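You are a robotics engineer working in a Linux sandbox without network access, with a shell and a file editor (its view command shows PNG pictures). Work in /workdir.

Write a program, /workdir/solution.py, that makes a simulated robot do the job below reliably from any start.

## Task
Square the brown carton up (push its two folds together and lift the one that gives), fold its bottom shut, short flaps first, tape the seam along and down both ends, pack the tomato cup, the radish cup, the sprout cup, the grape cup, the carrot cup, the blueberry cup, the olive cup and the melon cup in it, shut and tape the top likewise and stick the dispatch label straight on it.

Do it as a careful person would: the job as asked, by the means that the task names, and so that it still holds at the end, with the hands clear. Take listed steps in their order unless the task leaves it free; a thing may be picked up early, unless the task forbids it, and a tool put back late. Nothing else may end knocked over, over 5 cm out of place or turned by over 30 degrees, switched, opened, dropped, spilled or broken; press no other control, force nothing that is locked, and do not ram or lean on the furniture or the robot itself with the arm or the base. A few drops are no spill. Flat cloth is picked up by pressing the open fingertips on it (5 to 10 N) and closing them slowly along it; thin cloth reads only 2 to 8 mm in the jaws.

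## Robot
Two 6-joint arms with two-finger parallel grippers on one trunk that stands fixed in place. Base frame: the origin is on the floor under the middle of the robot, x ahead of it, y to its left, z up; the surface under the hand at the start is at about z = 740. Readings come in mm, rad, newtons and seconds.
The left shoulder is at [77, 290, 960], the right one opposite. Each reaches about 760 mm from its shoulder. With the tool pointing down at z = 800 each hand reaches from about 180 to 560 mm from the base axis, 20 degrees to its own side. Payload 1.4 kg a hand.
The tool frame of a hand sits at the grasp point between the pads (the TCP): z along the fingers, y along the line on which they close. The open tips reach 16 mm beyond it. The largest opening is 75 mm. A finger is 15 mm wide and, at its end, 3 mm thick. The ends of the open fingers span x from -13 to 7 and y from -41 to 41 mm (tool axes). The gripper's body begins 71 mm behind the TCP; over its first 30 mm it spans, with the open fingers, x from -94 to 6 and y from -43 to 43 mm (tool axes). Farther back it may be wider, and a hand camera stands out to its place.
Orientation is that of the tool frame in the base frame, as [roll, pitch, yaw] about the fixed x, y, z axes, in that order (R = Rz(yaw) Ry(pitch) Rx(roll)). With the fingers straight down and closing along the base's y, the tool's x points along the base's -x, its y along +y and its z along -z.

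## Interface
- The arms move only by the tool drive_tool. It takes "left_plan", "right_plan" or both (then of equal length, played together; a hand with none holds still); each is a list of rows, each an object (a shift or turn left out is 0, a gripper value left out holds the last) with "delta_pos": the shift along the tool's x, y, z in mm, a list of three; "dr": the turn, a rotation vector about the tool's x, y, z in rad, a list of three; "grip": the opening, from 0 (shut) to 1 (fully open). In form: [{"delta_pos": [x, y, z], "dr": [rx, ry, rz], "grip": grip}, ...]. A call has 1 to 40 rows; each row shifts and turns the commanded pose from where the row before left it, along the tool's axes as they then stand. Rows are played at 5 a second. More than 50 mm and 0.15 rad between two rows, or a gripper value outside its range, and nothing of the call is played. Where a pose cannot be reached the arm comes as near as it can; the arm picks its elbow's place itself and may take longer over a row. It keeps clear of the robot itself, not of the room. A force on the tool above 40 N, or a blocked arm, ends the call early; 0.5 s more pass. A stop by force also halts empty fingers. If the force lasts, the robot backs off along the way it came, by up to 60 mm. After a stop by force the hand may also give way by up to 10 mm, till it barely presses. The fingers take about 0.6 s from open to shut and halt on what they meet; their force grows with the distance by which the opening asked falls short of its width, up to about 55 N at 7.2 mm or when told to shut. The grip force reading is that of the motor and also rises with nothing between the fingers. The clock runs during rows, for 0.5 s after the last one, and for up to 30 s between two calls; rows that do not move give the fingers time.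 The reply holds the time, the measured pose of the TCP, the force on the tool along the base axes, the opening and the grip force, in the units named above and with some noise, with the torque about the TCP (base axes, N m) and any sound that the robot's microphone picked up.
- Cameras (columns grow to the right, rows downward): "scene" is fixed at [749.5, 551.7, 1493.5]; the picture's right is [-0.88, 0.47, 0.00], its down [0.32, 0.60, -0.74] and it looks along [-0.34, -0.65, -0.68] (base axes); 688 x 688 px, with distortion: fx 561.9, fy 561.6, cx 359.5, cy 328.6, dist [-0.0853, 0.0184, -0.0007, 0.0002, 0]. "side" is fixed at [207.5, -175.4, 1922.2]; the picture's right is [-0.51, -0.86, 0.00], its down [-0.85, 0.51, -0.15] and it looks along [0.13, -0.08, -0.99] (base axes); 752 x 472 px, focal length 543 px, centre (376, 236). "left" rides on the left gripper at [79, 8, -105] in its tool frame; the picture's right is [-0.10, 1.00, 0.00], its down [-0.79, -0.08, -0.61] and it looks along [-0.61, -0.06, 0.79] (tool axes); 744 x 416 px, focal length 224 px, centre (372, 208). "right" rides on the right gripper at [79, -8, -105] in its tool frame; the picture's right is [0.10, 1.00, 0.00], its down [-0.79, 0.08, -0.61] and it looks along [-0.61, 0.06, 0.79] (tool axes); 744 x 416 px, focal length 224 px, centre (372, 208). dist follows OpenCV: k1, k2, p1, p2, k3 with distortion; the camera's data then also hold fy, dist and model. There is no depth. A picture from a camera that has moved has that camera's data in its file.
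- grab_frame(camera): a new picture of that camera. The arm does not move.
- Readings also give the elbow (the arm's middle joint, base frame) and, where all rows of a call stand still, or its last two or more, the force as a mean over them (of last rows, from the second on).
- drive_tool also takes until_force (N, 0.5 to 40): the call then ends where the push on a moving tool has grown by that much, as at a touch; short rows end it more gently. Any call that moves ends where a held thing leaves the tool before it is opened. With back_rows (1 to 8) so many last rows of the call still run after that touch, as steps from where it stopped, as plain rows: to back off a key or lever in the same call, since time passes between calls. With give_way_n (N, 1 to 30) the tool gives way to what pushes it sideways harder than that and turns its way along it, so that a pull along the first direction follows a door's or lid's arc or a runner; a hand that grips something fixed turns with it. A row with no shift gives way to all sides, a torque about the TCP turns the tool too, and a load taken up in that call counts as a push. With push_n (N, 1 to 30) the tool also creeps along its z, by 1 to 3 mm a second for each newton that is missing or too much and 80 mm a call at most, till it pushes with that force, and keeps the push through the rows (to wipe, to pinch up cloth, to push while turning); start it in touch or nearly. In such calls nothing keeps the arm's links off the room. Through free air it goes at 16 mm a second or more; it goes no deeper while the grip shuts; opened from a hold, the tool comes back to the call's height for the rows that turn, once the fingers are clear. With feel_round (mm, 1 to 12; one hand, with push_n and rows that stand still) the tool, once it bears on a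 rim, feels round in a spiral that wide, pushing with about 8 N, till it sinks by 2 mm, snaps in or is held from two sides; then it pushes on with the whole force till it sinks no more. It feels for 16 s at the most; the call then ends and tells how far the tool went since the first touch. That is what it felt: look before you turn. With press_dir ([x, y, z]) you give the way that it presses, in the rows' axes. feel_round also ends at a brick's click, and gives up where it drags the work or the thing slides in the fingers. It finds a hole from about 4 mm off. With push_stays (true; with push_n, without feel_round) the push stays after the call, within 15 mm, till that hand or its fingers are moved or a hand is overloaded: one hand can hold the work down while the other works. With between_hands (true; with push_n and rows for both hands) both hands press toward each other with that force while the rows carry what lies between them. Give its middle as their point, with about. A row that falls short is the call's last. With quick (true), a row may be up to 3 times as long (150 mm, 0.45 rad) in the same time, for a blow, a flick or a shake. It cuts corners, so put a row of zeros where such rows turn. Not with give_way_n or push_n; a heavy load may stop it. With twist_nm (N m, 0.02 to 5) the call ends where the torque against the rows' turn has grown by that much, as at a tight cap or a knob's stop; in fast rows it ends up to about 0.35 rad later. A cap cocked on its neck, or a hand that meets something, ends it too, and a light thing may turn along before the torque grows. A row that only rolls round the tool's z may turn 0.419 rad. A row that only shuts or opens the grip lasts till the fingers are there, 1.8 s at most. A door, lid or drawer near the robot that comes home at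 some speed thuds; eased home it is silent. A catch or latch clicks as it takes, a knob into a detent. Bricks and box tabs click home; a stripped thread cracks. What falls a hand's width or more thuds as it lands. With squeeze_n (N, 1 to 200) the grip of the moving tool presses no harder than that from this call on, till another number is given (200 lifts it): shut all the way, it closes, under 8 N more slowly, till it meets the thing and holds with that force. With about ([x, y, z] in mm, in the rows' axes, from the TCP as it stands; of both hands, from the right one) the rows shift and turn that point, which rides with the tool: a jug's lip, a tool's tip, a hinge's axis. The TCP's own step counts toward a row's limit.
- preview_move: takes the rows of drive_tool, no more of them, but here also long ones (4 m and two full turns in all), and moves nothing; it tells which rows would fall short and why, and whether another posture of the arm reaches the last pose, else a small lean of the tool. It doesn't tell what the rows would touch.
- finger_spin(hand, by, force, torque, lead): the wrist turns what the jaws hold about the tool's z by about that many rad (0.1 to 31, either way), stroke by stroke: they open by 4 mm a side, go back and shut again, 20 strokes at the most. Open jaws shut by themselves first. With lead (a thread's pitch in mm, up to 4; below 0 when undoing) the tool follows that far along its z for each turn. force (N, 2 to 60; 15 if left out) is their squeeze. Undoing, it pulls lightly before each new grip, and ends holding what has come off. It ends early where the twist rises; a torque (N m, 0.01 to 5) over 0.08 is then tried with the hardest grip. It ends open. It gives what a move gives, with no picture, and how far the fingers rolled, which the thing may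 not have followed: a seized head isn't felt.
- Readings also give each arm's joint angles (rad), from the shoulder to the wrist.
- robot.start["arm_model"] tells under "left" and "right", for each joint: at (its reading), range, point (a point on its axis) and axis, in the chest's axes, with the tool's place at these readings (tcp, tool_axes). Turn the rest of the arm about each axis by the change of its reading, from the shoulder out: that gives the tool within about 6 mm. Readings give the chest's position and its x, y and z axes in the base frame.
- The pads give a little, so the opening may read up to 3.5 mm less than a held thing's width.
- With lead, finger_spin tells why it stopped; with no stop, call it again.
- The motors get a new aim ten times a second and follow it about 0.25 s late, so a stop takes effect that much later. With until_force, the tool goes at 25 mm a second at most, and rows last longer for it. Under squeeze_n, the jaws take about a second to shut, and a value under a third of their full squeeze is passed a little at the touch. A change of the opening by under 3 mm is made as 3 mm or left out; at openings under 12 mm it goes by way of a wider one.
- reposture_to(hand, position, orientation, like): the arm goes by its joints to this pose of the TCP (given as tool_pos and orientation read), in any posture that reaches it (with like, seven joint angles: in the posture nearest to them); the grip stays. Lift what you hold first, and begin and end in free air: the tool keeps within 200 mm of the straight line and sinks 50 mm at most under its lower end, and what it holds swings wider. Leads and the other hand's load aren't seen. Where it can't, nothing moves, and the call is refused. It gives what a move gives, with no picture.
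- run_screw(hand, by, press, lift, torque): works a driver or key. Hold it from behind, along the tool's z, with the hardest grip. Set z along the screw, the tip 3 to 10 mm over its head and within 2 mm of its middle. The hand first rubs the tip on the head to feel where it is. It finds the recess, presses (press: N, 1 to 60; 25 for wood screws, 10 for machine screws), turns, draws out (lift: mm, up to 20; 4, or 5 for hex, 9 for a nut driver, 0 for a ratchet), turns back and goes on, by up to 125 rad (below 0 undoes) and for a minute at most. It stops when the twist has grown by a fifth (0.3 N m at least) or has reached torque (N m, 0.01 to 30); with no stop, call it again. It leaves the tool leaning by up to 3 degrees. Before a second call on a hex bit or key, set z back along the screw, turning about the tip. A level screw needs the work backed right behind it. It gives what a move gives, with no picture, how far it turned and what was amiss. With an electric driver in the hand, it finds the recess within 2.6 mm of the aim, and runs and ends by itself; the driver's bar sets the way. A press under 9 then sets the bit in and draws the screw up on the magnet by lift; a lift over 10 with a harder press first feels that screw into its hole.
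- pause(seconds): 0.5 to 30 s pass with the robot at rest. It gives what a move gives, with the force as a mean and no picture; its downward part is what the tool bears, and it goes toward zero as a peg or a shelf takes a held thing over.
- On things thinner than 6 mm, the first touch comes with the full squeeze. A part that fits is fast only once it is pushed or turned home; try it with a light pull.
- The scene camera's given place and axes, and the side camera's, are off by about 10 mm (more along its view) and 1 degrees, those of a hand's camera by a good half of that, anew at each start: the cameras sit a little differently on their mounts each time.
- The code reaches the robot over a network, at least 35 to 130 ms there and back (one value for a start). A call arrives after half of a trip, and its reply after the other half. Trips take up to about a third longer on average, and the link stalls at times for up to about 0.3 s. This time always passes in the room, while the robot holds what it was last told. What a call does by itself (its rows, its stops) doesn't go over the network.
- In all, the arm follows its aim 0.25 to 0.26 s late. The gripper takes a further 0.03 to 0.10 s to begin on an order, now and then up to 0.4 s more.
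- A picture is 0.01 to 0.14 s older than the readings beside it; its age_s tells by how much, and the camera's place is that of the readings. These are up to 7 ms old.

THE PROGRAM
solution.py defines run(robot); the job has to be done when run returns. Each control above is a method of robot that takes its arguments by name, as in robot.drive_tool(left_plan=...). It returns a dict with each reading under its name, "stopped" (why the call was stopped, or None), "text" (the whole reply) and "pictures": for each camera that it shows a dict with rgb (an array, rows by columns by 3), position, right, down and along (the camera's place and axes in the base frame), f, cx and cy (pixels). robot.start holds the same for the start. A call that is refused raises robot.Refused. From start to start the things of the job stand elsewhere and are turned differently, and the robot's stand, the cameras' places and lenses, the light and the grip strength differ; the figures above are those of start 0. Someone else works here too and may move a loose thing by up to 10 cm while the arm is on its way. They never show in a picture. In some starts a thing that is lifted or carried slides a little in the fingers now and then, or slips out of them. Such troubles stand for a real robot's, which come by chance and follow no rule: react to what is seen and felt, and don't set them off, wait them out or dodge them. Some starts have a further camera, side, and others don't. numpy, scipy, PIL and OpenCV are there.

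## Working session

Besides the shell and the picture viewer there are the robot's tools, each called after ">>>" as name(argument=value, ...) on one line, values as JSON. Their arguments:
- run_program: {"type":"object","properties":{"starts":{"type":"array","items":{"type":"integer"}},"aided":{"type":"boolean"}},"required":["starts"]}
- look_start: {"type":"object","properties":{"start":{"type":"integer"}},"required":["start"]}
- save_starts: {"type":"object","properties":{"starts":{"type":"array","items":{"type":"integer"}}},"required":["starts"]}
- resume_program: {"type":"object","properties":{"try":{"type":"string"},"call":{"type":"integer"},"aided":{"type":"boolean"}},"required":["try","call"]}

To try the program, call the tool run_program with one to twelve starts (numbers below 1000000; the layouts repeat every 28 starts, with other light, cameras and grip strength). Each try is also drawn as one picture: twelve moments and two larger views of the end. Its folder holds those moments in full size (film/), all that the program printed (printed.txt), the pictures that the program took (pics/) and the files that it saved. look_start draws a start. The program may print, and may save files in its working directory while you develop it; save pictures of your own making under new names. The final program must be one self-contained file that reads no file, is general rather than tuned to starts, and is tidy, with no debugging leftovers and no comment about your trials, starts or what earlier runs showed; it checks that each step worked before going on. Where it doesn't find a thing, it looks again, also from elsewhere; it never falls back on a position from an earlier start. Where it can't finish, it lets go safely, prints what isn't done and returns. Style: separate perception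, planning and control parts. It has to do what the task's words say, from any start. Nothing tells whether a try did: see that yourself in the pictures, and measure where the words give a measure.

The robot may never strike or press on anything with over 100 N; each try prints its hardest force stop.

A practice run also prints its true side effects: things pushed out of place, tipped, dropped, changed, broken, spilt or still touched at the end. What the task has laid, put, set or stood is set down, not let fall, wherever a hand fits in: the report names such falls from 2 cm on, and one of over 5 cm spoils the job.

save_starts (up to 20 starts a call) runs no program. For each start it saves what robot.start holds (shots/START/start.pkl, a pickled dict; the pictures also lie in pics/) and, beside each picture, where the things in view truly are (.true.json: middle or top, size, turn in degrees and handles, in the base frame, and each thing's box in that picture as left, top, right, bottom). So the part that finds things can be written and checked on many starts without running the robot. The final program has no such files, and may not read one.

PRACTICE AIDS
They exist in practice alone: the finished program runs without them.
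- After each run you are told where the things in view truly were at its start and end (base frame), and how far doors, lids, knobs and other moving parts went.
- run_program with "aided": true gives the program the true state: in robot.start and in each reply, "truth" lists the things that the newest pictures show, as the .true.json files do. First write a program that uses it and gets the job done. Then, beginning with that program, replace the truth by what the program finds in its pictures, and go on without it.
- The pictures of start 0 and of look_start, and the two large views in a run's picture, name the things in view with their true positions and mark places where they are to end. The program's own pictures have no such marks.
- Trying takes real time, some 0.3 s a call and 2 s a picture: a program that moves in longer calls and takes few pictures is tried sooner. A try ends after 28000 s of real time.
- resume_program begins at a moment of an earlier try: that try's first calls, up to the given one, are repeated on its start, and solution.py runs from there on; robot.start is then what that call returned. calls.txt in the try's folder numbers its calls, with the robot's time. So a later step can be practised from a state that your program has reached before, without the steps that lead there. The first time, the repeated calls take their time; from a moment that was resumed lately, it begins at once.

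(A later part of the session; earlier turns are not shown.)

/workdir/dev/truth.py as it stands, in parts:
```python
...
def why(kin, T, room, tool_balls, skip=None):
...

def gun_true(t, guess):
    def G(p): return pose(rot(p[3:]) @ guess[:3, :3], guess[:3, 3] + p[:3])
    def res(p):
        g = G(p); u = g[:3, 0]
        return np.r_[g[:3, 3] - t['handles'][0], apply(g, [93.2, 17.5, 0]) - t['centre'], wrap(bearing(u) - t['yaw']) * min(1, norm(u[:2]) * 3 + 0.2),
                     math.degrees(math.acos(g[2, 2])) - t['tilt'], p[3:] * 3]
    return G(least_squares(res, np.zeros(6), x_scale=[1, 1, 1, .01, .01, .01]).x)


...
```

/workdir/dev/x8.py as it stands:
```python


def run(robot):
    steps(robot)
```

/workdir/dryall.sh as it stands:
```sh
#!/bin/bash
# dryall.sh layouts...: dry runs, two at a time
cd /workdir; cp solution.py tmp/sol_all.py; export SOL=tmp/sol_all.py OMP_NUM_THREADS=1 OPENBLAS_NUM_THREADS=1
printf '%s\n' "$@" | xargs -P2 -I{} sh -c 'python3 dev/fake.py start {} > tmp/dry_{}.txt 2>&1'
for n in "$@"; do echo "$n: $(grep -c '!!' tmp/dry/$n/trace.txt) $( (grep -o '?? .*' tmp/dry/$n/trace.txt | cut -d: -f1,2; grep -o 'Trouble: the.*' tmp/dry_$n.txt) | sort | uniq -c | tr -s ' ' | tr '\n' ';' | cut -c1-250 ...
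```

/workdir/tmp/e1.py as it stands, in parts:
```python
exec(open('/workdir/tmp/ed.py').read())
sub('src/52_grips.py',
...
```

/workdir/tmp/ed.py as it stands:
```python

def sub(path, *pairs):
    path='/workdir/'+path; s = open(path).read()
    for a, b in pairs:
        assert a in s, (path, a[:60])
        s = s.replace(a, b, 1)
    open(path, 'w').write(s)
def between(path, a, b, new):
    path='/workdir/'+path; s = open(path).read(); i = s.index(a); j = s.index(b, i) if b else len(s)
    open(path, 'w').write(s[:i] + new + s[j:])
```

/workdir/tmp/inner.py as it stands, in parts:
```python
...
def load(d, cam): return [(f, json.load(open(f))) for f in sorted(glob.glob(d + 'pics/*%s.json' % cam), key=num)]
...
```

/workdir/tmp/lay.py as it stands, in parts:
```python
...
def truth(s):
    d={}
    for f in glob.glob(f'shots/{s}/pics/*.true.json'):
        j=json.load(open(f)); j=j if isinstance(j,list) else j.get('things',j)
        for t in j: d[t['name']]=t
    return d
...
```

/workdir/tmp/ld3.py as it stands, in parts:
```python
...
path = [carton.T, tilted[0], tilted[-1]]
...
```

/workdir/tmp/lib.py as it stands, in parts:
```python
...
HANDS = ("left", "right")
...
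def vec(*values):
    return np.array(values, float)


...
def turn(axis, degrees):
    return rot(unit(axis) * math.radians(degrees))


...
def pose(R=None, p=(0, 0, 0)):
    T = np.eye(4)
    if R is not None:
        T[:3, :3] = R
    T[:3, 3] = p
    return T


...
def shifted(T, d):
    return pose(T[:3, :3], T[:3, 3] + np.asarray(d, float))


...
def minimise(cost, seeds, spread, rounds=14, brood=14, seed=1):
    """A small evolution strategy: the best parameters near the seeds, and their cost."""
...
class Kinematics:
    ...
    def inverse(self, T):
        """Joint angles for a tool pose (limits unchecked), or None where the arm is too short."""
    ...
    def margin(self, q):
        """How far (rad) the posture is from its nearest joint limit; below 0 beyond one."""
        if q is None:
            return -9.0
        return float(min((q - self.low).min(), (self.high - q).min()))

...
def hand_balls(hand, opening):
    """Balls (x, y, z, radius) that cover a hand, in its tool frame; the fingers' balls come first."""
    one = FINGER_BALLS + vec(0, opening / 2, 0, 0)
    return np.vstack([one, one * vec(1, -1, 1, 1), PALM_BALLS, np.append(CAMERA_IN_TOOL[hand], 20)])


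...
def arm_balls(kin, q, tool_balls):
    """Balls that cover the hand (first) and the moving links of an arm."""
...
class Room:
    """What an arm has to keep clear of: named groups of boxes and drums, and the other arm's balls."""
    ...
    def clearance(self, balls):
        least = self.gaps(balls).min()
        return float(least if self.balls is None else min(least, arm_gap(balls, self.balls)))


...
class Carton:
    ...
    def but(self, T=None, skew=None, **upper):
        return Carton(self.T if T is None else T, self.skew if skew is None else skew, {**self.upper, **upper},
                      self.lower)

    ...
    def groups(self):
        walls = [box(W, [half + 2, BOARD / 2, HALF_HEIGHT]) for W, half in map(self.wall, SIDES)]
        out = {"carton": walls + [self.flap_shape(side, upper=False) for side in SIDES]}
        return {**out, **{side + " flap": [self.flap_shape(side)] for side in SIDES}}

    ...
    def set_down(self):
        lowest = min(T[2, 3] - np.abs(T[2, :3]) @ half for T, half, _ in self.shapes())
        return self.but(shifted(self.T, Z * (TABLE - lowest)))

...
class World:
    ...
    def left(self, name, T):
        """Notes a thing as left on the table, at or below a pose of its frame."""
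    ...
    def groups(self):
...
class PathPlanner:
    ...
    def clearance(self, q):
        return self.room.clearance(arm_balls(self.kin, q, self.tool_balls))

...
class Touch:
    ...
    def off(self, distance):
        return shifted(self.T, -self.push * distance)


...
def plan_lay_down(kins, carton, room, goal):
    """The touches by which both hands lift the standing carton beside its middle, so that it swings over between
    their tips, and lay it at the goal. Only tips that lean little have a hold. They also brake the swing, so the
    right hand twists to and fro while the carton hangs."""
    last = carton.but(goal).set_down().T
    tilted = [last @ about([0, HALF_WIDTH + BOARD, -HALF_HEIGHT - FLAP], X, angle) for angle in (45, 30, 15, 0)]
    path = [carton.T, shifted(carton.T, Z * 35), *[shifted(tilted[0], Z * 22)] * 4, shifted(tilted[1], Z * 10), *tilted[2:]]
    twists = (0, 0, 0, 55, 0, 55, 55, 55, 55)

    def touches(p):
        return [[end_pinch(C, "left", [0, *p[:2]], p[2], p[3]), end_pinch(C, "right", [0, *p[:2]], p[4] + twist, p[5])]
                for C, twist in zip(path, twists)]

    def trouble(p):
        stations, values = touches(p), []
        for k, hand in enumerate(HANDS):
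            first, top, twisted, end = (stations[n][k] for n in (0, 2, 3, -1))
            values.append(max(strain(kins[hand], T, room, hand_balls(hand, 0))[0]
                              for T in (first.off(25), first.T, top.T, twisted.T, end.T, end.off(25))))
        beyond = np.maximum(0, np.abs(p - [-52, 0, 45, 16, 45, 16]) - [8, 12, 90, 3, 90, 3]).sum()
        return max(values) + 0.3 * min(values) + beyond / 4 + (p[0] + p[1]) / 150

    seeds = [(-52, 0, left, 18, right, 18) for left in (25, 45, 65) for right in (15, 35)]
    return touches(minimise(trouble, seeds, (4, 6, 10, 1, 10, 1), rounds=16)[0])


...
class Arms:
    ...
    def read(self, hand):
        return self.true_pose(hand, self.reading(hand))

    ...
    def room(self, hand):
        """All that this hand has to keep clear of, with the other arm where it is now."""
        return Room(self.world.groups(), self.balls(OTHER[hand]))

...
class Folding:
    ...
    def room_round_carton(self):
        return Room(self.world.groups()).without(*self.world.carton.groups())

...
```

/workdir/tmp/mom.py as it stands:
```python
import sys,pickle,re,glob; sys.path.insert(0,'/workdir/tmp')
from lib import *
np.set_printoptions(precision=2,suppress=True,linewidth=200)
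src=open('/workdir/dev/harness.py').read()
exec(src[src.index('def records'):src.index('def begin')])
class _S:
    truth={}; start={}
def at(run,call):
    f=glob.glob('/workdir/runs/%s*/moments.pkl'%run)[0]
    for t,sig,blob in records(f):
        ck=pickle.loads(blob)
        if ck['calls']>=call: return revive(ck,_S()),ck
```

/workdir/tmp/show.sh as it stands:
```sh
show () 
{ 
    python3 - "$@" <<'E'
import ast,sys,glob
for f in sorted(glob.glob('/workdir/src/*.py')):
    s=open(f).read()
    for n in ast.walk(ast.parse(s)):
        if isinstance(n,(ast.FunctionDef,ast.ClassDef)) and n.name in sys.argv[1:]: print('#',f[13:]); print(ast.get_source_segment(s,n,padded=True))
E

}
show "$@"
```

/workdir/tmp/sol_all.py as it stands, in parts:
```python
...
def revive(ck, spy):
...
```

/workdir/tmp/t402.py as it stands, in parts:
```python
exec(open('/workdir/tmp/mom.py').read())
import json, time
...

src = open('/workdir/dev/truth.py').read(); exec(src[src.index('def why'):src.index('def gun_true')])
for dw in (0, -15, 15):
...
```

>>> run_program(starts=[404,405,406,407,408,409,410,411,412,413,414,415])

```text
start 404: the program ran to its end; ended at 1990 s after 972 calls; force stops 0; side effects: none; picture: runs/157_start404/film.png
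truly, at the start (base frame, mm): brown carton middle [380.0, -8.0, 742.0], turned -83.0 degrees; tomato cup middle [366.0, 197.0, 770.0], turned 55.0 degrees; brown carton inside top [339.0, -13.0, 828.0], turned -83.0 degrees; radish cup middle [343.0, -566.0, 770.0], turned -57.0 degrees; sprout cup middle [380.0, 369.0, 770.0], turned -176.0 degrees; grape cup middle [516.0, 225.0, 770.0], turned 151.0 degrees; carrot cup middle [597.0, 56.0, 770.0], turned -44.0 degrees; blueberry cup middle [586.0, 312.0, 770.0], turned 161.0 degrees; olive cup middle [475.0, 363.0, 770.0], turned -5.0 degrees; melon cup middle [676.0, 226.0, 770.0], turned 137.0 degrees; dispatch label middle [551.0, -536.0, 815.0], turned -84.0 degrees; brown carton back bottom flap middle [312.0, -188.0, 752.0], turned to 0.0 degrees (shut 90.0, open 0.0); brown carton front bottom flap middle [290.0, -19.0, 742.0], turned to 0.0 degrees (shut 90.0, open 0.0); brown carton back wall middle [402.0, -176.0, 752.0], turned to 178.0 degrees (shut 90.0, open 0.0); brown carton right bottom flap middle [321.0, -227.0, 745.0], turned to -0.0 degrees (shut 90.0, open 0.0); brown carton left bottom flap middle [289.0, 21.0, 749.0], turned to 0.0 degrees (shut 90.0, open 0.0)
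truly, at the end (base frame, mm): brown carton middle [515.0, -80.0, 790.0], turned -84.0 degrees; dispatch label middle [474.0, -82.0, 840.0], turned 7.0 degrees; red tape gun middle [451.0, -390.0, 769.0], turned 10.0 degrees
truly, parts that move: brown carton back bottom flap turns from 90 (shut) to 0 (open) degrees: 0 at the start, -7 to 90.4 on the way, 90 at the end; brown carton front bottom flap turns from 90 (shut) to 0 (open) degrees: 0 at the start, -3.7 to 90.4 on the way, 90 at the end; brown carton back wall turns from 90 (shut) to 0 (open) degrees: 178 at the start, 45 to 178 on the way, 89.1 at the end; brown carton right bottom flap turns from 90 (shut) to 0 (open) degrees: -0 at the start, -0 to 156 on the way, 89.8 at the end; brown carton left bottom flap turns from 90 (shut) to 0 (open) degrees: 0 at the start, 0 to 154.1 on the way, 89.7 at the end; brown carton left wall turns from 90 (shut) to 0 (open) degrees: 2 at the start, 2 to 122.7 on the way, 90.9 at the end; brown carton left top flap turns from 90 (shut) to 0 (open) degrees: 0 at the start, -0.8 to 107.3 on the way, 89.7 at the end; brown carton front top flap turns from 90 (shut) to 0 (open) degrees: 0 at the start, 0 to 90.3 on the way, 90 at the end

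start 405: the program ran to its end; ended at 886 s after 445 calls; force stops 0; side effects: none; picture: runs/157_start405/film.png
truly, at the start (base frame, mm): brown carton middle [335.0, 65.0, 742.0], turned -90.0 degrees; tomato cup middle [226.0, 351.0, 770.0], turned -24.0 degrees; brown carton inside top [293.0, 65.0, 828.0], turned -90.0 degrees; radish cup middle [275.0, -515.0, 770.0], turned 91.0 degrees; sprout cup middle [516.0, 184.0, 770.0], turned -35.0 degrees; grape cup middle [370.0, 261.0, 770.0], turned -164.0 degrees; carrot cup middle [389.0, 447.0, 770.0], turned -98.0 degrees; blueberry cup middle [536.0, 405.0, 770.0], turned -47.0 degrees; olive cup middle [553.0, 101.0, 770.0], turned 94.0 degrees; melon cup middle [624.0, 394.0, 770.0], turned -179.0 degrees; dispatch label middle [410.0, -475.0, 815.0], turned -90.0 degrees; brown carton back bottom flap middle [244.0, -105.0, 752.0], turned to 0.0 degrees (shut 90.0, open 0.0); brown carton back wall middle [335.0, -105.0, 752.0], turned to 178.0 degrees (shut 90.0, open 0.0); brown carton front bottom flap middle [244.0, 65.0, 742.0], turned to 0.0 degrees (shut 90.0, open 0.0); brown carton left bottom flap middle [248.0, 105.0, 749.0], turned to 0.0 degrees (shut 90.0, open 0.0); brown carton left wall middle [335.0, 105.0, 749.0], turned to 2.0 degrees (shut 90.0, open 0.0)
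truly, at the end (base frame, mm): brown carton middle [491.0, -75.0, 874.0], turned 94.0 degrees; tomato cup middle [226.0, 351.0, 770.0], turned -24.0 degrees; brown carton inside top [405.0, -80.0, 916.0], turned 94.0 degrees; radish cup middle [575.0, -424.0, 770.0], turned 138.0 degrees; sprout cup middle [551.0, 251.0, 770.0], turned -26.0 degrees; grape cup middle [349.0, 323.0, 770.0], turned -151.0 degrees; carrot cup middle [389.0, 447.0, 770.0], turned -98.0 degrees; blueberry cup middle [536.0, 405.0, 770.0], turned -47.0 degrees; olive cup middle [473.0, 301.0, 770.0], turned 116.0 degrees; melon cup middle [624.0, 394.0, 770.0], turned -179.0 degrees; dispatch label middle [410.0, -475.0, 815.0], turned -90.0 degrees; red tape gun middle [253.0, -478.0, 769.0], turned -101.0 degrees; label feeder middle [436.0, -475.0, 777.0], turned -90.0 degrees; key fob middle [205.0, -895.0, 748.0], turned -78.0 degrees
truly, parts that move: brown carton back bottom flap turns from 90 (shut) to 0 (open) degrees: 0 at the start, -10 to 90.4 on the way, 90.4 at the end; brown carton back wall turns from 90 (shut) to 0 (open) degrees: 178 at the start, 45 to 178 on the way, 87.9 at the end; brown carton front bottom flap turns from 90 (shut) to 0 (open) degrees: 0 at the start, -3.9 to 90.4 on the way, 90.2 at the end; brown carton left bottom flap turns from 90 (shut) to 0 (open) degrees: 0 at the start, 0 to 157.1 on the way, 95 at the end; brown carton left wall turns from 90 (shut) to 0 (open) degrees: 2 at the start, 2 to 120 on the way, 92.1 at the end; brown carton left top flap turns from 90 (shut) to 0 (open) degrees: 0 at the start, 0 to 2.7 on the way, 1.2 at the end; brown carton front top flap turns from 90 (shut) to 0 (open) degrees: 0 at the start, 0 to 2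 on the way, 1.1 at the end; brown carton back top flap turns from 90 (shut) to 0 (open) degrees: 0 at the start, 0 to 0.5 on the way, 0.5 at the end
Trouble: something is in the right arm's way
Trouble: something is in the right arm's way
Trouble: something is in the right arm's way
Trouble: something is in the right arm's way
Stopped: the carton does not turn as it should. Not done: turn it over, pack the cups, shut and tape its top, put the tape gun back, stick the label on.

start 406: the program ran to its end; ended at 2002 s after 976 calls; force stops 0; side effects: none; picture: runs/157_start406/film.png
truly, at the start (base frame, mm): brown carton middle [422.0, -26.0, 742.0], turned -87.0 degrees; tomato cup middle [322.0, 164.0, 770.0], turned -125.0 degrees; brown carton inside top [380.0, -28.0, 828.0], turned -87.0 degrees; radish cup middle [345.0, -678.0, 770.0], turned 64.0 degrees; sprout cup middle [429.0, 283.0, 770.0], turned -127.0 degrees; grape cup middle [609.0, 172.0, 770.0], turned 0.0 degrees; carrot cup middle [658.0, 94.0, 770.0], turned 22.0 degrees; blueberry cup middle [474.0, 153.0, 770.0], turned -14.0 degrees; olive cup middle [524.0, 340.0, 770.0], turned -138.0 degrees; melon cup middle [634.0, -96.0, 770.0], turned 47.0 degrees; dispatch label middle [493.0, -660.0, 815.0], turned -93.0 degrees; brown carton back bottom flap middle [339.0, -200.0, 752.0], turned to 0.0 degrees (shut 90.0, open 0.0); brown carton front bottom flap middle [331.0, -30.0, 742.0], turned to 0.0 degrees (shut 90.0, open 0.0); brown carton left bottom flap middle [333.0, 10.0, 749.0], turned to 0.0 degrees (shut 90.0, open 0.0); brown carton back wall middle [430.0, -196.0, 752.0], turned to 178.0 degrees (shut 90.0, open 0.0); brown carton left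 wall middle [421.0, 14.0, 749.0], turned to 2.0 degrees (shut 90.0, open 0.0)
truly, at the end (base frame, mm): brown carton middle [523.0, -85.0, 790.0], turned -87.0 degrees; dispatch label middle [486.0, -82.0, 840.0], turned 3.0 degrees; red tape gun middle [453.0, -487.0, 769.0], turned 10.0 degrees
truly, parts that move: brown carton back bottom flap turns from 90 (shut) to 0 (open) degrees: 0 at the start, -8.9 to 90.4 on the way, 90 at the end; brown carton front bottom flap turns from 90 (shut) to 0 (open) degrees: 0 at the start, -2 to 90.5 on the way, 90 at the end; brown carton left bottom flap turns from 90 (shut) to 0 (open) degrees: 0 at the start, 0 to 155.4 on the way, 89.7 at the end; brown carton back wall turns from 90 (shut) to 0 (open) degrees: 178 at the start, 45 to 178 on the way, 89.7 at the end; brown carton left wall turns from 90 (shut) to 0 (open) degrees: 2 at the start, 2 to 120.1 on the way, 90.3 at the end; brown carton left top flap turns from 90 (shut) to 0 (open) degrees: 0 at the start, -0.6 to 106.2 on the way, 89.7 at the end; brown carton front top flap turns from 90 (shut) to 0 (open) degrees: 0 at the start, 0 to 90.3 on the way, 90 at the end; brown carton back top flap turns from 90 (shut) to 0 (open) degrees: 0 at the start, -5.1 to 90.3 on the way, 90 at the end
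Trouble: the tape gun has slipped out of the right hand

start 407: the program ran to its end; ended at 1938 s after 937 calls; force stops 0; side effects: none; picture: runs/157_start407/film.png
truly, at the start (base frame, mm): brown carton middle [335.0, 65.0, 742.0], turned -90.0 degrees; tomato cup middle [210.0, 257.0, 770.0], turned -166.0 degrees; brown carton inside top [293.0, 65.0, 828.0], turned -90.0 degrees; radish cup middle [232.0, -537.0, 770.0], turned 105.0 degrees; sprout cup middle [507.0, 318.0, 770.0], turned 67.0 degrees; grape cup middle [289.0, 430.0, 770.0], turned -174.0 degrees; carrot cup middle [409.0, 332.0, 770.0], turned -100.0 degrees; blueberry cup middle [403.0, 414.0, 770.0], turned -122.0 degrees; olive cup middle [525.0, 83.0, 770.0], turned -17.0 degrees; melon cup middle [622.0, 256.0, 770.0], turned 123.0 degrees; dispatch label middle [410.0, -475.0, 815.0], turned -90.0 degrees; brown carton back bottom flap middle [244.0, -105.0, 752.0], turned to 0.0 degrees (shut 90.0, open 0.0); brown carton back wall middle [335.0, -105.0, 752.0], turned to 178.0 degrees (shut 90.0, open 0.0); brown carton right bottom flap middle [248.0, -145.0, 745.0], turned to -0.0 degrees (shut 90.0, open 0.0); brown carton right wall middle [335.0, -145.0, 745.0], turned to 2.0 degrees (shut 90.0, open 0.0); brown carton front bottom flap middle [244.0, 65.0, 742.0], turned to 0.0 degrees (shut 90.0, open 0.0)
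truly, at the end (base frame, mm): brown carton middle [518.0, -77.0, 790.0], turned -83.0 degrees; dispatch label middle [478.0, -83.0, 840.0], turned 8.0 degrees; label feeder middle [437.0, -475.0, 777.0], turned -90.0 degrees; red tape gun middle [364.0, -347.0, 769.0], turned 10.0 degrees; key fob middle [205.0, -895.0, 748.0], turned -78.0 degrees
truly, parts that move: brown carton back bottom flap turns from 90 (shut) to 0 (open) degrees: 0 at the start, -11.6 to 90.4 on the way, 90 at the end; brown carton back wall turns from 90 (shut) to 0 (open) degrees: 178 at the start, 45 to 178 on the way, 89.8 at the end; brown carton right bottom flap turns from 90 (shut) to 0 (open) degrees: -0 at the start, -0 to 150.4 on the way, 89.7 at the end; brown carton right wall turns from 90 (shut) to 0 (open) degrees: 2 at the start, 2 to 135 on the way, 90.2 at the end; brown carton front bottom flap turns from 90 (shut) to 0 (open) degrees: 0 at the start, -4.9 to 90.4 on the way, 90 at the end; brown carton left wall turns from 90 (shut) to 0 (open) degrees: 2 at the start, 2 to 119.6 on the way, 90.2 at the end; brown carton left top flap turns from 90 (shut) to 0 (open) degrees: 0 at the start, -1.8 to 107.3 on the way, 89.7 at the end; brown carton left bottom flap turns from 90 (shut) to 0 (open) degrees: 0 at the start, 0 to 160.1 on the way, 89.7 at the end

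start 408: the program ran to its end; ended at 1936 s after 938 calls; force stops 0; side effects: none; picture: runs/157_start408/film.png
truly, at the start (base frame, mm): brown carton middle [335.0, -35.0, 742.0], turned -90.0 degrees; tomato cup middle [234.0, 191.0, 770.0], turned -75.0 degrees; brown carton inside top [293.0, -35.0, 828.0], turned -90.0 degrees; radish cup middle [234.0, -674.0, 770.0], turned -62.0 degrees; sprout cup middle [435.0, 326.0, 770.0], turned 154.0 degrees; grape cup middle [421.0, 229.0, 770.0], turned -76.0 degrees; carrot cup middle [538.0, 279.0, 770.0], turned 117.0 degrees; blueberry cup middle [226.0, 279.0, 770.0], turned -151.0 degrees; olive cup middle [408.0, 150.0, 770.0], turned -178.0 degrees; melon cup middle [510.0, 84.0, 770.0], turned 76.0 degrees; dispatch label middle [410.0, -575.0, 815.0], turned -90.0 degrees; brown carton back wall middle [335.0, -205.0, 752.0], turned to 178.0 degrees (shut 90.0, open 0.0); brown carton back bottom flap middle [244.0, -205.0, 752.0], turned to 0.0 degrees (shut 90.0, open 0.0); brown carton back top flap middle [426.0, -205.0, 752.0], turned to 0.0 degrees (shut 90.0, open 0.0); brown carton front bottom flap middle [244.0, -35.0, 742.0], turned to 0.0 degrees (shut 90.0, open 0.0); brown carton left wall middle [335.0, 5.0, 749.0], turned to 2.0 degrees (shut 90.0, open 0.0)
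truly, at the end (base frame, mm): brown carton middle [508.0, -77.0, 790.0], turned -83.0 degrees; dispatch label middle [470.0, -80.0, 840.0], turned 7.0 degrees; red tape gun middle [351.0, -439.0, 769.0], turned 10.0 degrees; label feeder middle [436.0, -575.0, 777.0], turned -90.0 degrees
truly, parts that move: brown carton back wall turns from 90 (shut) to 0 (open) degrees: 178 at the start, 45 to 178 on the way, 89.7 at the end; brown carton back bottom flap turns from 90 (shut) to 0 (open) degrees: 0 at the start, -9.9 to 90.5 on the way, 90 at the end; brown carton back top flap turns from 90 (shut) to 0 (open) degrees: 0 at the start, -5.3 to 90.3 on the way, 90 at the end; brown carton front bottom flap turns from 90 (shut) to 0 (open) degrees: 0 at the start, -6 to 90.6 on the way, 90.1 at the end; brown carton left wall turns from 90 (shut) to 0 (open) degrees: 2 at the start, 2 to 120.2 on the way, 90.3 at the end; brown carton left top flap turns from 90 (shut) to 0 (open) degrees: 0 at the start, 0 to 107.3 on the way, 89.8 at the end; brown carton left bottom flap turns from 90 (shut) to 0 (open) degrees: 0 at the start, 0 to 159.2 on the way, 89.7 at the end; brown carton front top flap turns from 90 (shut) to 0 (open) degrees: 0 at the start, 0 to 90.3 on the way, 90 at the end

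start 409: the program ran to its end; ended at 1839 s after 916 calls; force stops 0; side effects: none; picture: runs/157_start409/film.png
truly, at the start (base frame, mm): brown carton middle [370.0, -5.0, 742.0], turned -84.0 degrees; tomato cup middle [309.0, 455.0, 770.0], turned 44.0 degrees; brown carton inside top [329.0, -9.0, 828.0], turned -84.0 degrees; radish cup middle [303.0, -566.0, 770.0], turned -124.0 degrees; sprout cup middle [557.0, 353.0, 770.0], turned -6.0 degrees; grape cup middle [248.0, 221.0, 770.0], turned -58.0 degrees; carrot cup middle [409.0, 181.0, 770.0], turned -104.0 degrees; blueberry cup middle [561.0, 116.0, 770.0], turned -153.0 degrees; olive cup middle [477.0, 364.0, 770.0], turned -18.0 degrees; melon cup middle [640.0, 226.0, 770.0], turned -135.0 degrees; dispatch label middle [469.0, -556.0, 815.0], turned -65.0 degrees; brown carton back bottom flap middle [298.0, -184.0, 752.0], turned to 0.0 degrees (shut 90.0, open 0.0); brown carton back wall middle [389.0, -174.0, 752.0], turned to 178.0 degrees (shut 90.0, open 0.0); brown carton front bottom flap middle [280.0, -15.0, 742.0], turned to 0.0 degrees (shut 90.0, open 0.0); brown carton right bottom flap middle [306.0, -223.0, 745.0], turned to -0.0 degrees (shut 90.0, open 0.0); brown carton left bottom flap middle [279.0, 26.0, 749.0], turned to 0.0 degrees (shut 90.0, open 0.0)
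truly, at the end (base frame, mm): brown carton middle [516.0, -79.0, 790.0], turned -83.0 degrees; dispatch label middle [479.0, -79.0, 840.0], turned 7.0 degrees; red tape gun middle [358.0, -391.0, 769.0], turned 10.0 degrees; label feeder middle [493.0, -545.0, 777.0], turned -65.0 degrees
truly, parts that move: brown carton back bottom flap turns from 90 (shut) to 0 (open) degrees: 0 at the start, -10.1 to 90.4 on the way, 90 at the end; brown carton back wall turns from 90 (shut) to 0 (open) degrees: 178 at the start, 45 to 178 on the way, 89 at the end; brown carton front bottom flap turns from 90 (shut) to 0 (open) degrees: 0 at the start, -7.5 to 90.5 on the way, 90 at the end; brown carton right bottom flap turns from 90 (shut) to 0 (open) degrees: -0 at the start, -0 to 155 on the way, 89.7 at the end; brown carton left bottom flap turns from 90 (shut) to 0 (open) degrees: 0 at the start, 0 to 151.5 on the way, 89.7 at the end; brown carton left wall turns from 90 (shut) to 0 (open) degrees: 2 at the start, 2 to 120.6 on the way, 91 at the end; brown carton left top flap turns from 90 (shut) to 0 (open) degrees: 0 at the start, -0.7 to 107.3 on the way, 89.8 at the end; brown carton front top flap turns from 90 (shut) to 0 (open) degrees: 0 at the start, 0 to 90.3 on the way, 90.1 at the end

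start 410: the program ran to its end; ended at 2057 s after 977 calls; force stops 0; side effects: none; picture: runs/157_start410/film.png
truly, at the start (base frame, mm): brown carton middle [462.0, 56.0, 742.0], turned -74.0 degrees; tomato cup middle [362.0, 299.0, 770.0], turned -41.0 degrees; brown carton inside top [422.0, 45.0, 828.0], turned -74.0 degrees; radish cup middle [415.0, -525.0, 770.0], turned -127.0 degrees; sprout cup middle [702.0, 201.0, 770.0], turned 4.0 degrees; grape cup middle [732.0, 293.0, 770.0], turned -109.0 degrees; carrot cup middle [450.0, 278.0, 770.0], turned 97.0 degrees; blueberry cup middle [346.0, 421.0, 770.0], turned 170.0 degrees; olive cup middle [524.0, 346.0, 770.0], turned -179.0 degrees; melon cup middle [573.0, 510.0, 770.0], turned -83.0 degrees; dispatch label middle [615.0, -490.0, 815.0], turned -100.0 degrees; brown carton front bottom flap middle [375.0, 32.0, 742.0], turned to 0.0 degrees (shut 90.0, open 0.0); brown carton left bottom flap middle [367.0, 71.0, 749.0], turned to 0.0 degrees (shut 90.0, open 0.0); brown carton back bottom flap middle [421.0, -132.0, 752.0], turned to 0.0 degrees (shut 90.0, open 0.0); brown carton left wall middle [452.0, 95.0, 749.0], turned to 2.0 degrees (shut 90.0, open 0.0); brown carton right bottom flap middle [435.0, -169.0, 745.0], turned to -0.0 degrees (shut 90.0, open 0.0)
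truly, at the end (base frame, mm): brown carton middle [514.0, -78.0, 790.0], turned -82.0 degrees; dispatch label middle [473.0, -81.0, 840.0], turned 8.0 degrees
truly, parts that move: brown carton front bottom flap turns from 90 (shut) to 0 (open) degrees: 0 at the start, -5.6 to 90.5 on the way, 90 at the end; brown carton left bottom flap turns from 90 (shut) to 0 (open) degrees: 0 at the start, 0 to 154.9 on the way, 89.7 at the end; brown carton back bottom flap turns from 90 (shut) to 0 (open) degrees: 0 at the start, -8.4 to 90.4 on the way, 90 at the end; brown carton left wall turns from 90 (shut) to 0 (open) degrees: 2 at the start, 2 to 121.2 on the way, 90.8 at the end; brown carton right bottom flap turns from 90 (shut) to 0 (open) degrees: -0 at the start, -0 to 153.6 on the way, 89.7 at the end; brown carton left top flap turns from 90 (shut) to 0 (open) degrees: 0 at the start, 0 to 107.4 on the way, 89.8 at the end; brown carton front top flap turns from 90 (shut) to 0 (open) degrees: 0 at the start, -0.8 to 90.3 on the way, 90.1 at the end; brown carton back wall turns from 90 (shut) to 0 (open) degrees: 178 at the start, 45 to 178 on the way, 89.2 at the end

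start 411: the program ran to its end; ended at 2152 s after 1050 calls; force stops 0; side effects: none; picture: runs/157_start411/film.png
truly, at the start (base frame, mm): brown carton middle [485.0, -85.0, 742.0], turned -90.0 degrees; tomato cup middle [602.0, 113.0, 770.0], turned -149.0 degrees; brown carton inside top [443.0, -85.0, 828.0], turned -90.0 degrees; radish cup middle [377.0, -674.0, 770.0], turned -130.0 degrees; sprout cup middle [460.0, 218.0, 770.0], turned 165.0 degrees; grape cup middle [488.0, 302.0, 770.0], turned -94.0 degrees; carrot cup middle [642.0, 240.0, 770.0], turned 48.0 degrees; blueberry cup middle [493.0, 108.0, 770.0], turned 110.0 degrees; olive cup middle [704.0, -5.0, 770.0], turned -159.0 degrees; melon cup middle [549.0, 203.0, 770.0], turned -158.0 degrees; dispatch label middle [560.0, -625.0, 815.0], turned -90.0 degrees; brown carton front bottom flap middle [394.0, -85.0, 742.0], turned to 0.0 degrees (shut 90.0, open 0.0); brown carton left bottom flap middle [398.0, -45.0, 749.0], turned to 0.0 degrees (shut 90.0, open 0.0); brown carton back bottom flap middle [394.0, -255.0, 752.0], turned to 0.0 degrees (shut 90.0, open 0.0); brown carton right bottom flap middle [398.0, -295.0, 745.0], turned to -0.0 degrees (shut 90.0, open 0.0); brown carton left wall middle [485.0, -45.0, 749.0], turned to 2.0 degrees (shut 90.0, open 0.0)
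truly, at the end (base frame, mm): brown carton middle [513.0, -76.0, 790.0], turned -82.0 degrees; dispatch label middle [473.0, -80.0, 840.0], turned 8.0 degrees
truly, parts that move: brown carton front bottom flap turns from 90 (shut) to 0 (open) degrees: 0 at the start, -1.5 to 90.5 on the way, 90 at the end; brown carton left bottom flap turns from 90 (shut) to 0 (open) degrees: 0 at the start, 0 to 160.4 on the way, 89.7 at the end; brown carton back bottom flap turns from 90 (shut) to 0 (open) degrees: 0 at the start, -8.7 to 90.4 on the way, 90 at the end; brown carton right bottom flap turns from 90 (shut) to 0 (open) degrees: -0 at the start, -0 to 154.4 on the way, 89.7 at the end; brown carton left wall turns from 90 (shut) to 0 (open) degrees: 2 at the start, 2 to 117.1 on the way, 90.8 at the end; brown carton left top flap turns from 90 (shut) to 0 (open) degrees: 0 at the start, -0.2 to 107.4 on the way, 89.8 at the end; brown carton front top flap turns from 90 (shut) to 0 (open) degrees: 0 at the start, -0.9 to 90.3 on the way, 90 at the end; brown carton right wall turns from 90 (shut) to 0 (open) degrees: 2 at the start, 2 to 135 on the way, 90.8 at the end
Trouble: the sprout has slipped out of the left hand
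Trouble: something is in the right arm's way

start 412: the program ran to its end; ended at 1940 s after 995 calls; force stops 0; side effects: none; picture: runs/157_start412/film.png
truly, at the start (base frame, mm): brown carton middle [364.0, 47.0, 742.0], turned -71.0 degrees; tomato cup middle [302.0, 237.0, 770.0], turned 98.0 degrees; brown carton inside top [325.0, 34.0, 828.0], turned -71.0 degrees; radish cup middle [332.0, -509.0, 770.0], turned 20.0 degrees; sprout cup middle [446.0, 266.0, 770.0], turned 139.0 degrees; grape cup middle [337.0, 349.0, 770.0], turned 22.0 degrees; carrot cup middle [577.0, 193.0, 770.0], turned -90.0 degrees; blueberry cup middle [625.0, 396.0, 770.0], turned -69.0 degrees; olive cup middle [337.0, 487.0, 770.0], turned -91.0 degrees; melon cup middle [745.0, 262.0, 770.0], turned -105.0 degrees; dispatch label middle [452.0, -494.0, 815.0], turned -115.0 degrees; brown carton back bottom flap middle [333.0, -143.0, 752.0], turned to 0.0 degrees (shut 90.0, open 0.0); brown carton front bottom flap middle [278.0, 18.0, 742.0], turned to 0.0 degrees (shut 90.0, open 0.0); brown carton left bottom flap middle [269.0, 57.0, 749.0], turned to 0.0 degrees (shut 90.0, open 0.0); brown carton right bottom flap middle [349.0, -180.0, 745.0], turned to -0.0 degrees (shut 90.0, open 0.0); brown carton back wall middle [419.0, -114.0, 752.0], turned to 178.0 degrees (shut 90.0, open 0.0)
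truly, at the end (base frame, mm): brown carton middle [516.0, -76.0, 790.0], turned -81.0 degrees; dispatch label middle [471.0, -77.0, 840.0], turned 8.0 degrees; label feeder middle [475.0, -505.0, 777.0], turned -115.0 degrees; key fob middle [255.0, -895.0, 748.0], turned -78.0 degrees; red tape gun middle [400.0, -344.0, 769.0], turned 10.0 degrees
truly, parts that move: brown carton back bottom flap turns from 90 (shut) to 0 (open) degrees: 0 at the start, -10.4 to 90.4 on the way, 90 at the end; brown carton front bottom flap turns from 90 (shut) to 0 (open) degrees: 0 at the start, -5.3 to 90.5 on the way, 90 at the end; brown carton left bottom flap turns from 90 (shut) to 0 (open) degrees: 0 at the start, 0 to 157 on the way, 89.7 at the end; brown carton right bottom flap turns from 90 (shut) to 0 (open) degrees: -0 at the start, -0 to 152.9 on the way, 89.7 at the end; brown carton back wall turns from 90 (shut) to 0 (open) degrees: 178 at the start, 45 to 178 on the way, 89.3 at the end; brown carton left wall turns from 90 (shut) to 0 (open) degrees: 2 at the start, 2 to 117.6 on the way, 90.7 at the end; brown carton left top flap turns from 90 (shut) to 0 (open) degrees: 0 at the start, -0.3 to 106 on the way, 89.7 at the end; brown carton front top flap turns from 90 (shut) to 0 (open) degrees: 0 at the start, 0 to 90.3 on the way, 90 at the end
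Trouble: the tomato has slipped out of the left hand

start 413: the program ran to its end; ended at 1926 s after 927 calls; force stops 0; side effects: none; picture: runs/157_start413/film.png
truly, at the start (base frame, mm): brown carton middle [435.0, 65.0, 742.0], turned -90.0 degrees; tomato cup middle [369.0, 246.0, 770.0], turned -172.0 degrees; brown carton inside top [393.0, 65.0, 828.0], turned -90.0 degrees; radish cup middle [381.0, -570.0, 770.0], turned 136.0 degrees; sprout cup middle [560.0, 420.0, 770.0], turned 32.0 degrees; grape cup middle [393.0, 396.0, 770.0], turned -129.0 degrees; carrot cup middle [303.0, 345.0, 770.0], turned 8.0 degrees; blueberry cup middle [504.0, 262.0, 770.0], turned 127.0 degrees; olive cup middle [667.0, 7.0, 770.0], turned 102.0 degrees; melon cup middle [783.0, 349.0, 770.0], turned 123.0 degrees; dispatch label middle [510.0, -475.0, 815.0], turned -90.0 degrees; brown carton left bottom flap middle [348.0, 105.0, 749.0], turned to 0.0 degrees (shut 90.0, open 0.0); brown carton left wall middle [435.0, 105.0, 749.0], turned to 2.0 degrees (shut 90.0, open 0.0); brown carton front bottom flap middle [344.0, 65.0, 742.0], turned to 0.0 degrees (shut 90.0, open 0.0); red tape gun middle [454.0, -341.0, 769.0], turned 10.0 degrees; brown carton left top flap middle [522.0, 105.0, 749.0], turned to 0.0 degrees (shut 90.0, open 0.0)
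truly, at the end (base frame, mm): brown carton middle [516.0, -83.0, 790.0], turned -85.0 degrees; dispatch label middle [475.0, -84.0, 840.0], turned 5.0 degrees; key fob middle [305.0, -895.0, 748.0], turned -78.0 degrees
truly, parts that move: brown carton left bottom flap turns from 90 (shut) to 0 (open) degrees: 0 at the start, 0 to 151.9 on the way, 89.7 at the end; brown carton left wall turns from 90 (shut) to 0 (open) degrees: 2 at the start, 2 to 121.2 on the way, 90.9 at the end; brown carton front bottom flap turns from 90 (shut) to 0 (open) degrees: 0 at the start, -1.5 to 90.5 on the way, 90 at the end; brown carton left top flap turns from 90 (shut) to 0 (open) degrees: 0 at the start, -0.7 to 107.3 on the way, 89.7 at the end; brown carton right bottom flap turns from 90 (shut) to 0 (open) degrees: -0 at the start, -0 to 153.4 on the way, 89.8 at the end; brown carton right wall turns from 90 (shut) to 0 (open) degrees: 2 at the start, 2 to 135 on the way, 90.9 at the end; brown carton back bottom flap turns from 90 (shut) to 0 (open) degrees: 0 at the start, -7.6 to 90.3 on the way, 90 at the end; brown carton front top flap turns from 90 (shut) to 0 (open) degrees: 0 at the start, 0 to 90.3 on the way, 90 at the end

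start 414: the program ran to its end; ended at 1818 s after 896 calls; force stops 0; side effects: none; picture: runs/157_start414/film.png
truly, at the start (base frame, mm): brown carton middle [393.0, 63.0, 742.0], turned -86.0 degrees; tomato cup middle [442.0, 456.0, 770.0], turned 161.0 degrees; brown carton inside top [351.0, 60.0, 828.0], turned -86.0 degrees; radish cup middle [458.0, -539.0, 770.0], turned -125.0 degrees; sprout cup middle [308.0, 353.0, 770.0], turned -139.0 degrees; grape cup middle [743.0, 318.0, 770.0], turned -127.0 degrees; carrot cup middle [571.0, 315.0, 770.0], turned -84.0 degrees; blueberry cup middle [494.0, 286.0, 770.0], turned -88.0 degrees; olive cup middle [412.0, 361.0, 770.0], turned -63.0 degrees; melon cup middle [525.0, 440.0, 770.0], turned -104.0 degrees; dispatch label middle [584.0, -497.0, 815.0], turned -110.0 degrees; brown carton back bottom flap middle [314.0, -113.0, 752.0], turned to 0.0 degrees (shut 90.0, open 0.0); brown carton front bottom flap middle [302.0, 57.0, 742.0], turned to 0.0 degrees (shut 90.0, open 0.0); brown carton left bottom flap middle [303.0, 97.0, 749.0], turned to 0.0 degrees (shut 90.0, open 0.0); brown carton back wall middle [406.0, -106.0, 752.0], turned to 178.0 degrees (shut 90.0, open 0.0); brown carton left wall middle [391.0, 103.0, 749.0], turned to 2.0 degrees (shut 90.0, open 0.0)
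truly, at the end (base frame, mm): brown carton middle [513.0, -75.0, 790.0], turned -82.0 degrees; dispatch label middle [471.0, -81.0, 840.0], turned 9.0 degrees; key fob middle [305.0, -895.0, 748.0], turned -78.0 degrees
truly, parts that move: brown carton back bottom flap turns from 90 (shut) to 0 (open) degrees: 0 at the start, -9.4 to 90.4 on the way, 90 at the end; brown carton front bottom flap turns from 90 (shut) to 0 (open) degrees: 0 at the start, -3 to 90.5 on the way, 90 at the end; brown carton left bottom flap turns from 90 (shut) to 0 (open) degrees: 0 at the start, 0 to 155.5 on the way, 89.7 at the end; brown carton back wall turns from 90 (shut) to 0 (open) degrees: 178 at the start, 45 to 178 on the way, 89.1 at the end; brown carton left wall turns from 90 (shut) to 0 (open) degrees: 2 at the start, 2 to 121.8 on the way, 90.9 at the end; brown carton left top flap turns from 90 (shut) to 0 (open) degrees: 0 at the start, 0 to 107.3 on the way, 89.8 at the end; brown carton front top flap turns from 90 (shut) to 0 (open) degrees: 0 at the start, 0 to 90.3 on the way, 90.1 at the end; brown carton back top flap turns from 90 (shut) to 0 (open) degrees: 0 at the start, -5.3 to 90.3 on the way, 90.1 at the end

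start 415: the program ran to its end; ended at 1152 s after 560 calls; force stops 0; side effects: none; picture: runs/157_start415/film.png
truly, at the start (base frame, mm): brown carton middle [338.0, -48.0, 742.0], turned -83.0 degrees; tomato cup middle [307.0, 193.0, 770.0], turned 90.0 degrees; brown carton inside top [296.0, -52.0, 828.0], turned -83.0 degrees; radish cup middle [206.0, -649.0, 770.0], turned 16.0 degrees; sprout cup middle [483.0, 360.0, 770.0], turned 57.0 degrees; grape cup middle [220.0, 172.0, 770.0], turned -34.0 degrees; carrot cup middle [482.0, 240.0, 770.0], turned 78.0 degrees; blueberry cup middle [354.0, 340.0, 770.0], turned -123.0 degrees; olive cup middle [547.0, 95.0, 770.0], turned -92.0 degrees; melon cup middle [657.0, 271.0, 770.0], turned 111.0 degrees; dispatch label middle [366.0, -620.0, 815.0], turned -94.0 degrees; brown carton front bottom flap middle [247.0, -58.0, 742.0], turned to 0.0 degrees (shut 90.0, open 0.0); brown carton left bottom flap middle [246.0, -18.0, 749.0], turned to 0.0 degrees (shut 90.0, open 0.0); brown carton left wall middle [333.0, -8.0, 749.0], turned to 2.0 degrees (shut 90.0, open 0.0); brown carton back bottom flap middle [266.0, -227.0, 752.0], turned to 0.0 degrees (shut 90.0, open 0.0); brown carton left top flap middle [420.0, 2.0, 749.0], turned to 0.0 degrees (shut 90.0, open 0.0)
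truly, at the end (base frame, mm): brown carton middle [307.0, 36.0, 790.0], turned 85.0 degrees; tomato cup middle [459.0, 111.0, 777.0], turned -143.0 degrees; brown carton inside top [393.0, 28.0, 748.0], turned 85.0 degrees; radish cup middle [349.0, 124.0, 777.0], turned 162.0 degrees; sprout cup middle [437.0, -80.0, 777.0], turned -18.0 degrees; grape cup middle [212.0, 136.0, 764.0], turned -14.0 degrees; carrot cup middle [482.0, 240.0, 770.0], turned 78.0 degrees; blueberry cup middle [354.0, 340.0, 770.0], turned -123.0 degrees; olive cup middle [373.0, 249.0, 770.0], turned -33.0 degrees; melon cup middle [657.0, 271.0, 770.0], turned 111.0 degrees; dispatch label middle [366.0, -620.0, 815.0], turned -94.0 degrees; red tape gun middle [308.0, -473.0, 769.0], turned 28.0 degrees; label feeder middle [392.0, -622.0, 777.0], turned -94.0 degrees
truly, parts that move: brown carton front bottom flap turns from 90 (shut) to 0 (open) degrees: 0 at the start, -0.6 to 90.5 on the way, 90.1 at the end; brown carton left bottom flap turns from 90 (shut) to 0 (open) degrees: 0 at the start, 0 to 153.6 on the way, 89.9 at the end; brown carton left wall turns from 90 (shut) to 0 (open) degrees: 2 at the start, 2 to 121.5 on the way, 92 at the end; brown carton back bottom flap turns from 90 (shut) to 0 (open) degrees: 0 at the start, -8.4 to 90.4 on the way, 90.1 at the end; brown carton left top flap turns from 90 (shut) to 0 (open) degrees: 0 at the start, 0 to 4.5 on the way, 0.9 at the end; brown carton back wall turns from 90 (shut) to 0 (open) degrees: 178 at the start, 45 to 178 on the way, 88 at the end; brown carton right bottom flap turns from 90 (shut) to 0 (open) degrees: -0 at the start, -0 to 157.3 on the way, 89.9 at the end; brown carton front top flap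 turns from 90 (shut) to 0 (open) degrees: 0 at the start, 0 to 1.2 on the way, 1.2 at the end
Trouble: the grape has slipped out of the left hand
Trouble: there is no way to stand the grape cup up
Trouble: there is no way to stand the grape cup up
Trouble: there is no way to stand the grape cup up
Stopped: the grape cup is not packed. Not done: pack the cups, shut and tape its top, put the tape gun back, stick the label on.
```

```bash
cd /workdir
./mk.sh dev/x8.py; ./dryall.sh 13 19 2>&1 | tail -3 | cut -c1-250; cp tmp/final_v6.py solution.py; sed -n '/def room_round_carton/,/def carry/p' src/74_carton_work.py | head -40; sed -n '/    def carry/,/^$/p' src/74_carton_work.py; bash tmp/show.sh end_pinch minimise; ls tmp/dry/13 | head -20
```

```text
13: 0   t=1416
19: 0   t=1492
    def room_round_carton(self):
        return Room(self.world.groups()).without(*self.world.carton.groups())

    def come_to(self, touches):
        for hand, touch in zip(HANDS, touches):
            self.arms.travel(hand, touch.off(25), grip=0)
        self.arms.both([[touch.off(8) for touch in touches]], step=12)

    def come_off(self, touches):
        self.arms.both([[touch.off(distance) for touch in touches] for distance in (3, 25)], step=10)

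    def carry(self, stations, force):
    def carry(self, stations, force):
        """Takes the carton between both hands' shut tips, and leads it through the stations."""
        arms = self.arms
        pressed = [[touch.pressing(arms.kin[hand], force) for hand, touch in zip(HANDS, touches)] for touches in stations]
        self.come_to(stations[0])
        arms.both(pressed[:1], step=4)
        arms.both(pressed[1:], step=6)
        self.come_off(stations[-1])

# 10_geometry.py
def minimise(cost, seeds, spread, rounds=14, brood=14, seed=1):
    """A small evolution strategy: the best parameters near the seeds, and their cost."""
    random = np.random.default_rng(seed)
    spread = np.asarray(spread, float)
    pool = sorted(((cost(np.asarray(s, float)), k, np.asarray(s, float)) for k, s in enumerate(seeds)))
    for k in range(rounds):
        parents = pool[:max(1, 4 - 4 * k // rounds)]
        scale = 0.85 ** (k * 14 / rounds)
        for j in range(brood):
            child = parents[j % len(parents)][2] + random.normal(0, 1, len(spread)) * spread * scale
            pool.append((cost(child), len(seeds) + k * brood + j, child))
        pool = sorted(pool)[:4]
    return pool[0][2], pool[0][0]
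# 54_carton_moves.py
def end_pinch(C, hand, pivot, way, lean):
    """The shut fingers' end on the hand's own end wall, on a line through the pivot. They lean from the wall's normal
    toward the far side, or by `way` degrees below it."""
    inward = unit(flat(C[:3, 0])) * SIDE[hand]
    aside = cross(Z, inward) * SIDE[hand] * cosd(way) - Z * sind(way)
    place = apply(C, pivot) - inward * (HALF_LENGTH + BOARD)
    R = axes_zx(inward * cosd(lean) + aside * sind(lean), -aside)
    return Touch(tool_at(place, R, TIP), place, inward, 0.0)
carried.pkl
ck_104_square_up.pkl
ck_107_square_up.pkl
ck_108_trouble.pkl
ck_117_trouble.pkl
ck_124_trouble.pkl
ck_135_square_up.pkl
ck_140_square_up.pkl
ck_148_square_up.pkl
ck_149_stand_up.pkl
ck_152_square_up.pkl
ck_154_stand_up.pkl
ck_162_stand_up.pkl
ck_166_stand_up.pkl
ck_19_ready_gun.pkl
ck_257_seal_bottom.pkl
ck_25_ready_gun.pkl
ck_284_turn_over.pkl
ck_2_survey.pkl
ck_315_seal_bottom.pkl
```

```bash
cd /workdir && cat src/*.py > tmp/lib.py && cat > tmp/tld.py <<'EOF'
exec(open('/workdir/tmp/mom.py').read())
import os
src = open('/workdir/dev/truth.py').read(); exec(src[src.index('def why'):src.index('def gun_true')])
rng = np.random.default_rng(0); verbose = len(sys.argv) < 5
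for n in sys.argv[2:]:
    f = max(glob.glob('/workdir/tmp/dry/%s/ck_*_seal_bottom.pkl' % n), key=os.path.getmtime)
    job = revive(pickle.load(open(f, 'rb')), _S()); w, kins, c0 = job.world, job.arms.kin, job.world.carton
    goal, bad, worst = job.site @ pose(turn(X, -90), Y * 40), 0, 99
    for k in range(int(sys.argv[1])):
        d = vec(*rng.uniform(-15, 15, 2), 0); a = rng.uniform(-6, 6)
        w.carton = c0.but(shifted(job.site @ pose(turn(Z, a)), d)).set_down()
        st = plan_lay_down(kins, w.carton, job.folding.room_round_carton(), goal); room = Room(w.groups())
        for j, h in enumerate(HANDS):
            q = kins[h].inverse(st[0][j].off(25)); c = room.clearance(arm_balls(kins[h], q, hand_balls(h, 0))) if q is not None else -99
            worst = min(worst, c)
            if c < 3 or kins[h].margin(q) < 0.02:
                bad += 1
                if verbose: print(n, d.round(), round(a), h, [why(kins[h], T, job.folding.room_round_carton() if i else room, hand_balls(h, 0)) for i, T in enumerate((st[0][j].off(25), st[0][j].T, st[3][j].T, st[-1][j].T, st[-1][j].off(25)))], st[0][j].T[:3, 2].round(2))
    print(n, 'bad', bad, 'worst', round(worst), end='\n' if verbose else '; ', flush=True)
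EOF
OMP_NUM_THREADS=1 python3 tmp/tld.py 8 13 19
```

```text
13 [-15.   9.   0.] 5 right ['j3 0.19 feeder/b34 3', 'j4 0.17 feeder/b34 13', 'j3 0.10 robot/b44 82', 'j3 0.18 feeder/b34 17', 'j3 0.04 feeder/b34 11'] [ 0.17  0.97 -0.16]
13 [ 11. -14.   0.] 3 right ['j3 0.11 feeder/b34 1', 'j4 0.19 feeder/b34 8', 'j3 0.07 robot/b44 83', 'j3 0.15 feeder/b34 26', 'j3 0.00 feeder/b34 20'] [ 0.2   0.97 -0.17]
13 bad 2 worst 1
19 bad 0 worst 4
```

```bash
cd /workdir && python3 - <<'EOF'
exec(open('/workdir/tmp/ed.py').read())
sub('src/54_carton_moves.py', ('''    twists = (0, 0, 0, 55, 0, 55, 55, 55, 55)

    def touches(p):
        return''', '''
    def touches(p):
        twists = (p[6], p[6], 0, 55, 0, 55, 55, 55, 55)
        return'''),
('''np.abs(p - [-52, 0, 45, 16, 45, 16]) - [8, 12, 90, 3, 90, 3]).sum()
        return max(values) + 0.3 * min(values) + beyond / 4 + (p[0] + p[1]) / 150
''', '''np.abs(p - [-52, 0, 45, 16, 45, 16, 20]) - [8, 12, 90, 3, 90, 3, 20]).sum()
        return max(values) + 0.3 * min(values) + beyond / 4 + (p[0] + p[1]) / 150 + p[6] / 400
'''),
('''    seeds = [(-52, 0, left, 18, right, 18) for left in (25, 45, 65) for right in (15, 35)]
    return touches(minimise(trouble, seeds, (4, 6, 10, 1, 10, 1), rounds=16)[0])''',
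'''    seeds = [(-52, 0, left, 18, right, 18, first) for left in (25, 45, 65) for right in (15, 35) for first in (0, 30)]
    return touches(minimise(trouble, seeds, (4, 6, 10, 1, 10, 1, 6), rounds=18)[0])'''))
EOF
cat src/*.py > tmp/lib.py; export OMP_NUM_THREADS=1; (python3 tmp/tld.py 8 13 19 15 22 26 > tmp/a.txt &  python3 tmp/tld.py 8 0 5 10 16 27 > tmp/b.txt; wait); cat tmp/a.txt tmp/b.txt; python3 - <<'EOF'
import glob
from PIL import Image
fs = sorted(glob.glob('/workdir/runs/157_start415/pics/*left.png'), key=lambda f:int(f.split('/')[-1].split('_')[0]))
print(fs[-3:])
Image.open(fs[-2]).convert('RGB').save('/workdir/tmp/m.png')
EOF
```

```text
13 bad 0 worst 8; 19 bad 0 worst 8; 15 bad 0 worst 6; 22 bad 0 worst 9; 26 bad 0 worst 8; 0 bad 0 worst 15; 5 bad 0 worst 9; 10 bad 0 worst 9; 16 bad 0 worst 11; 27 bad 0 worst 9; ['/workdir/runs/157_start415/pics/599_left.png', '/workdir/runs/157_start415/pics/601_left.png', '/workdir/runs/157_start415/pics/603_left.png']
```

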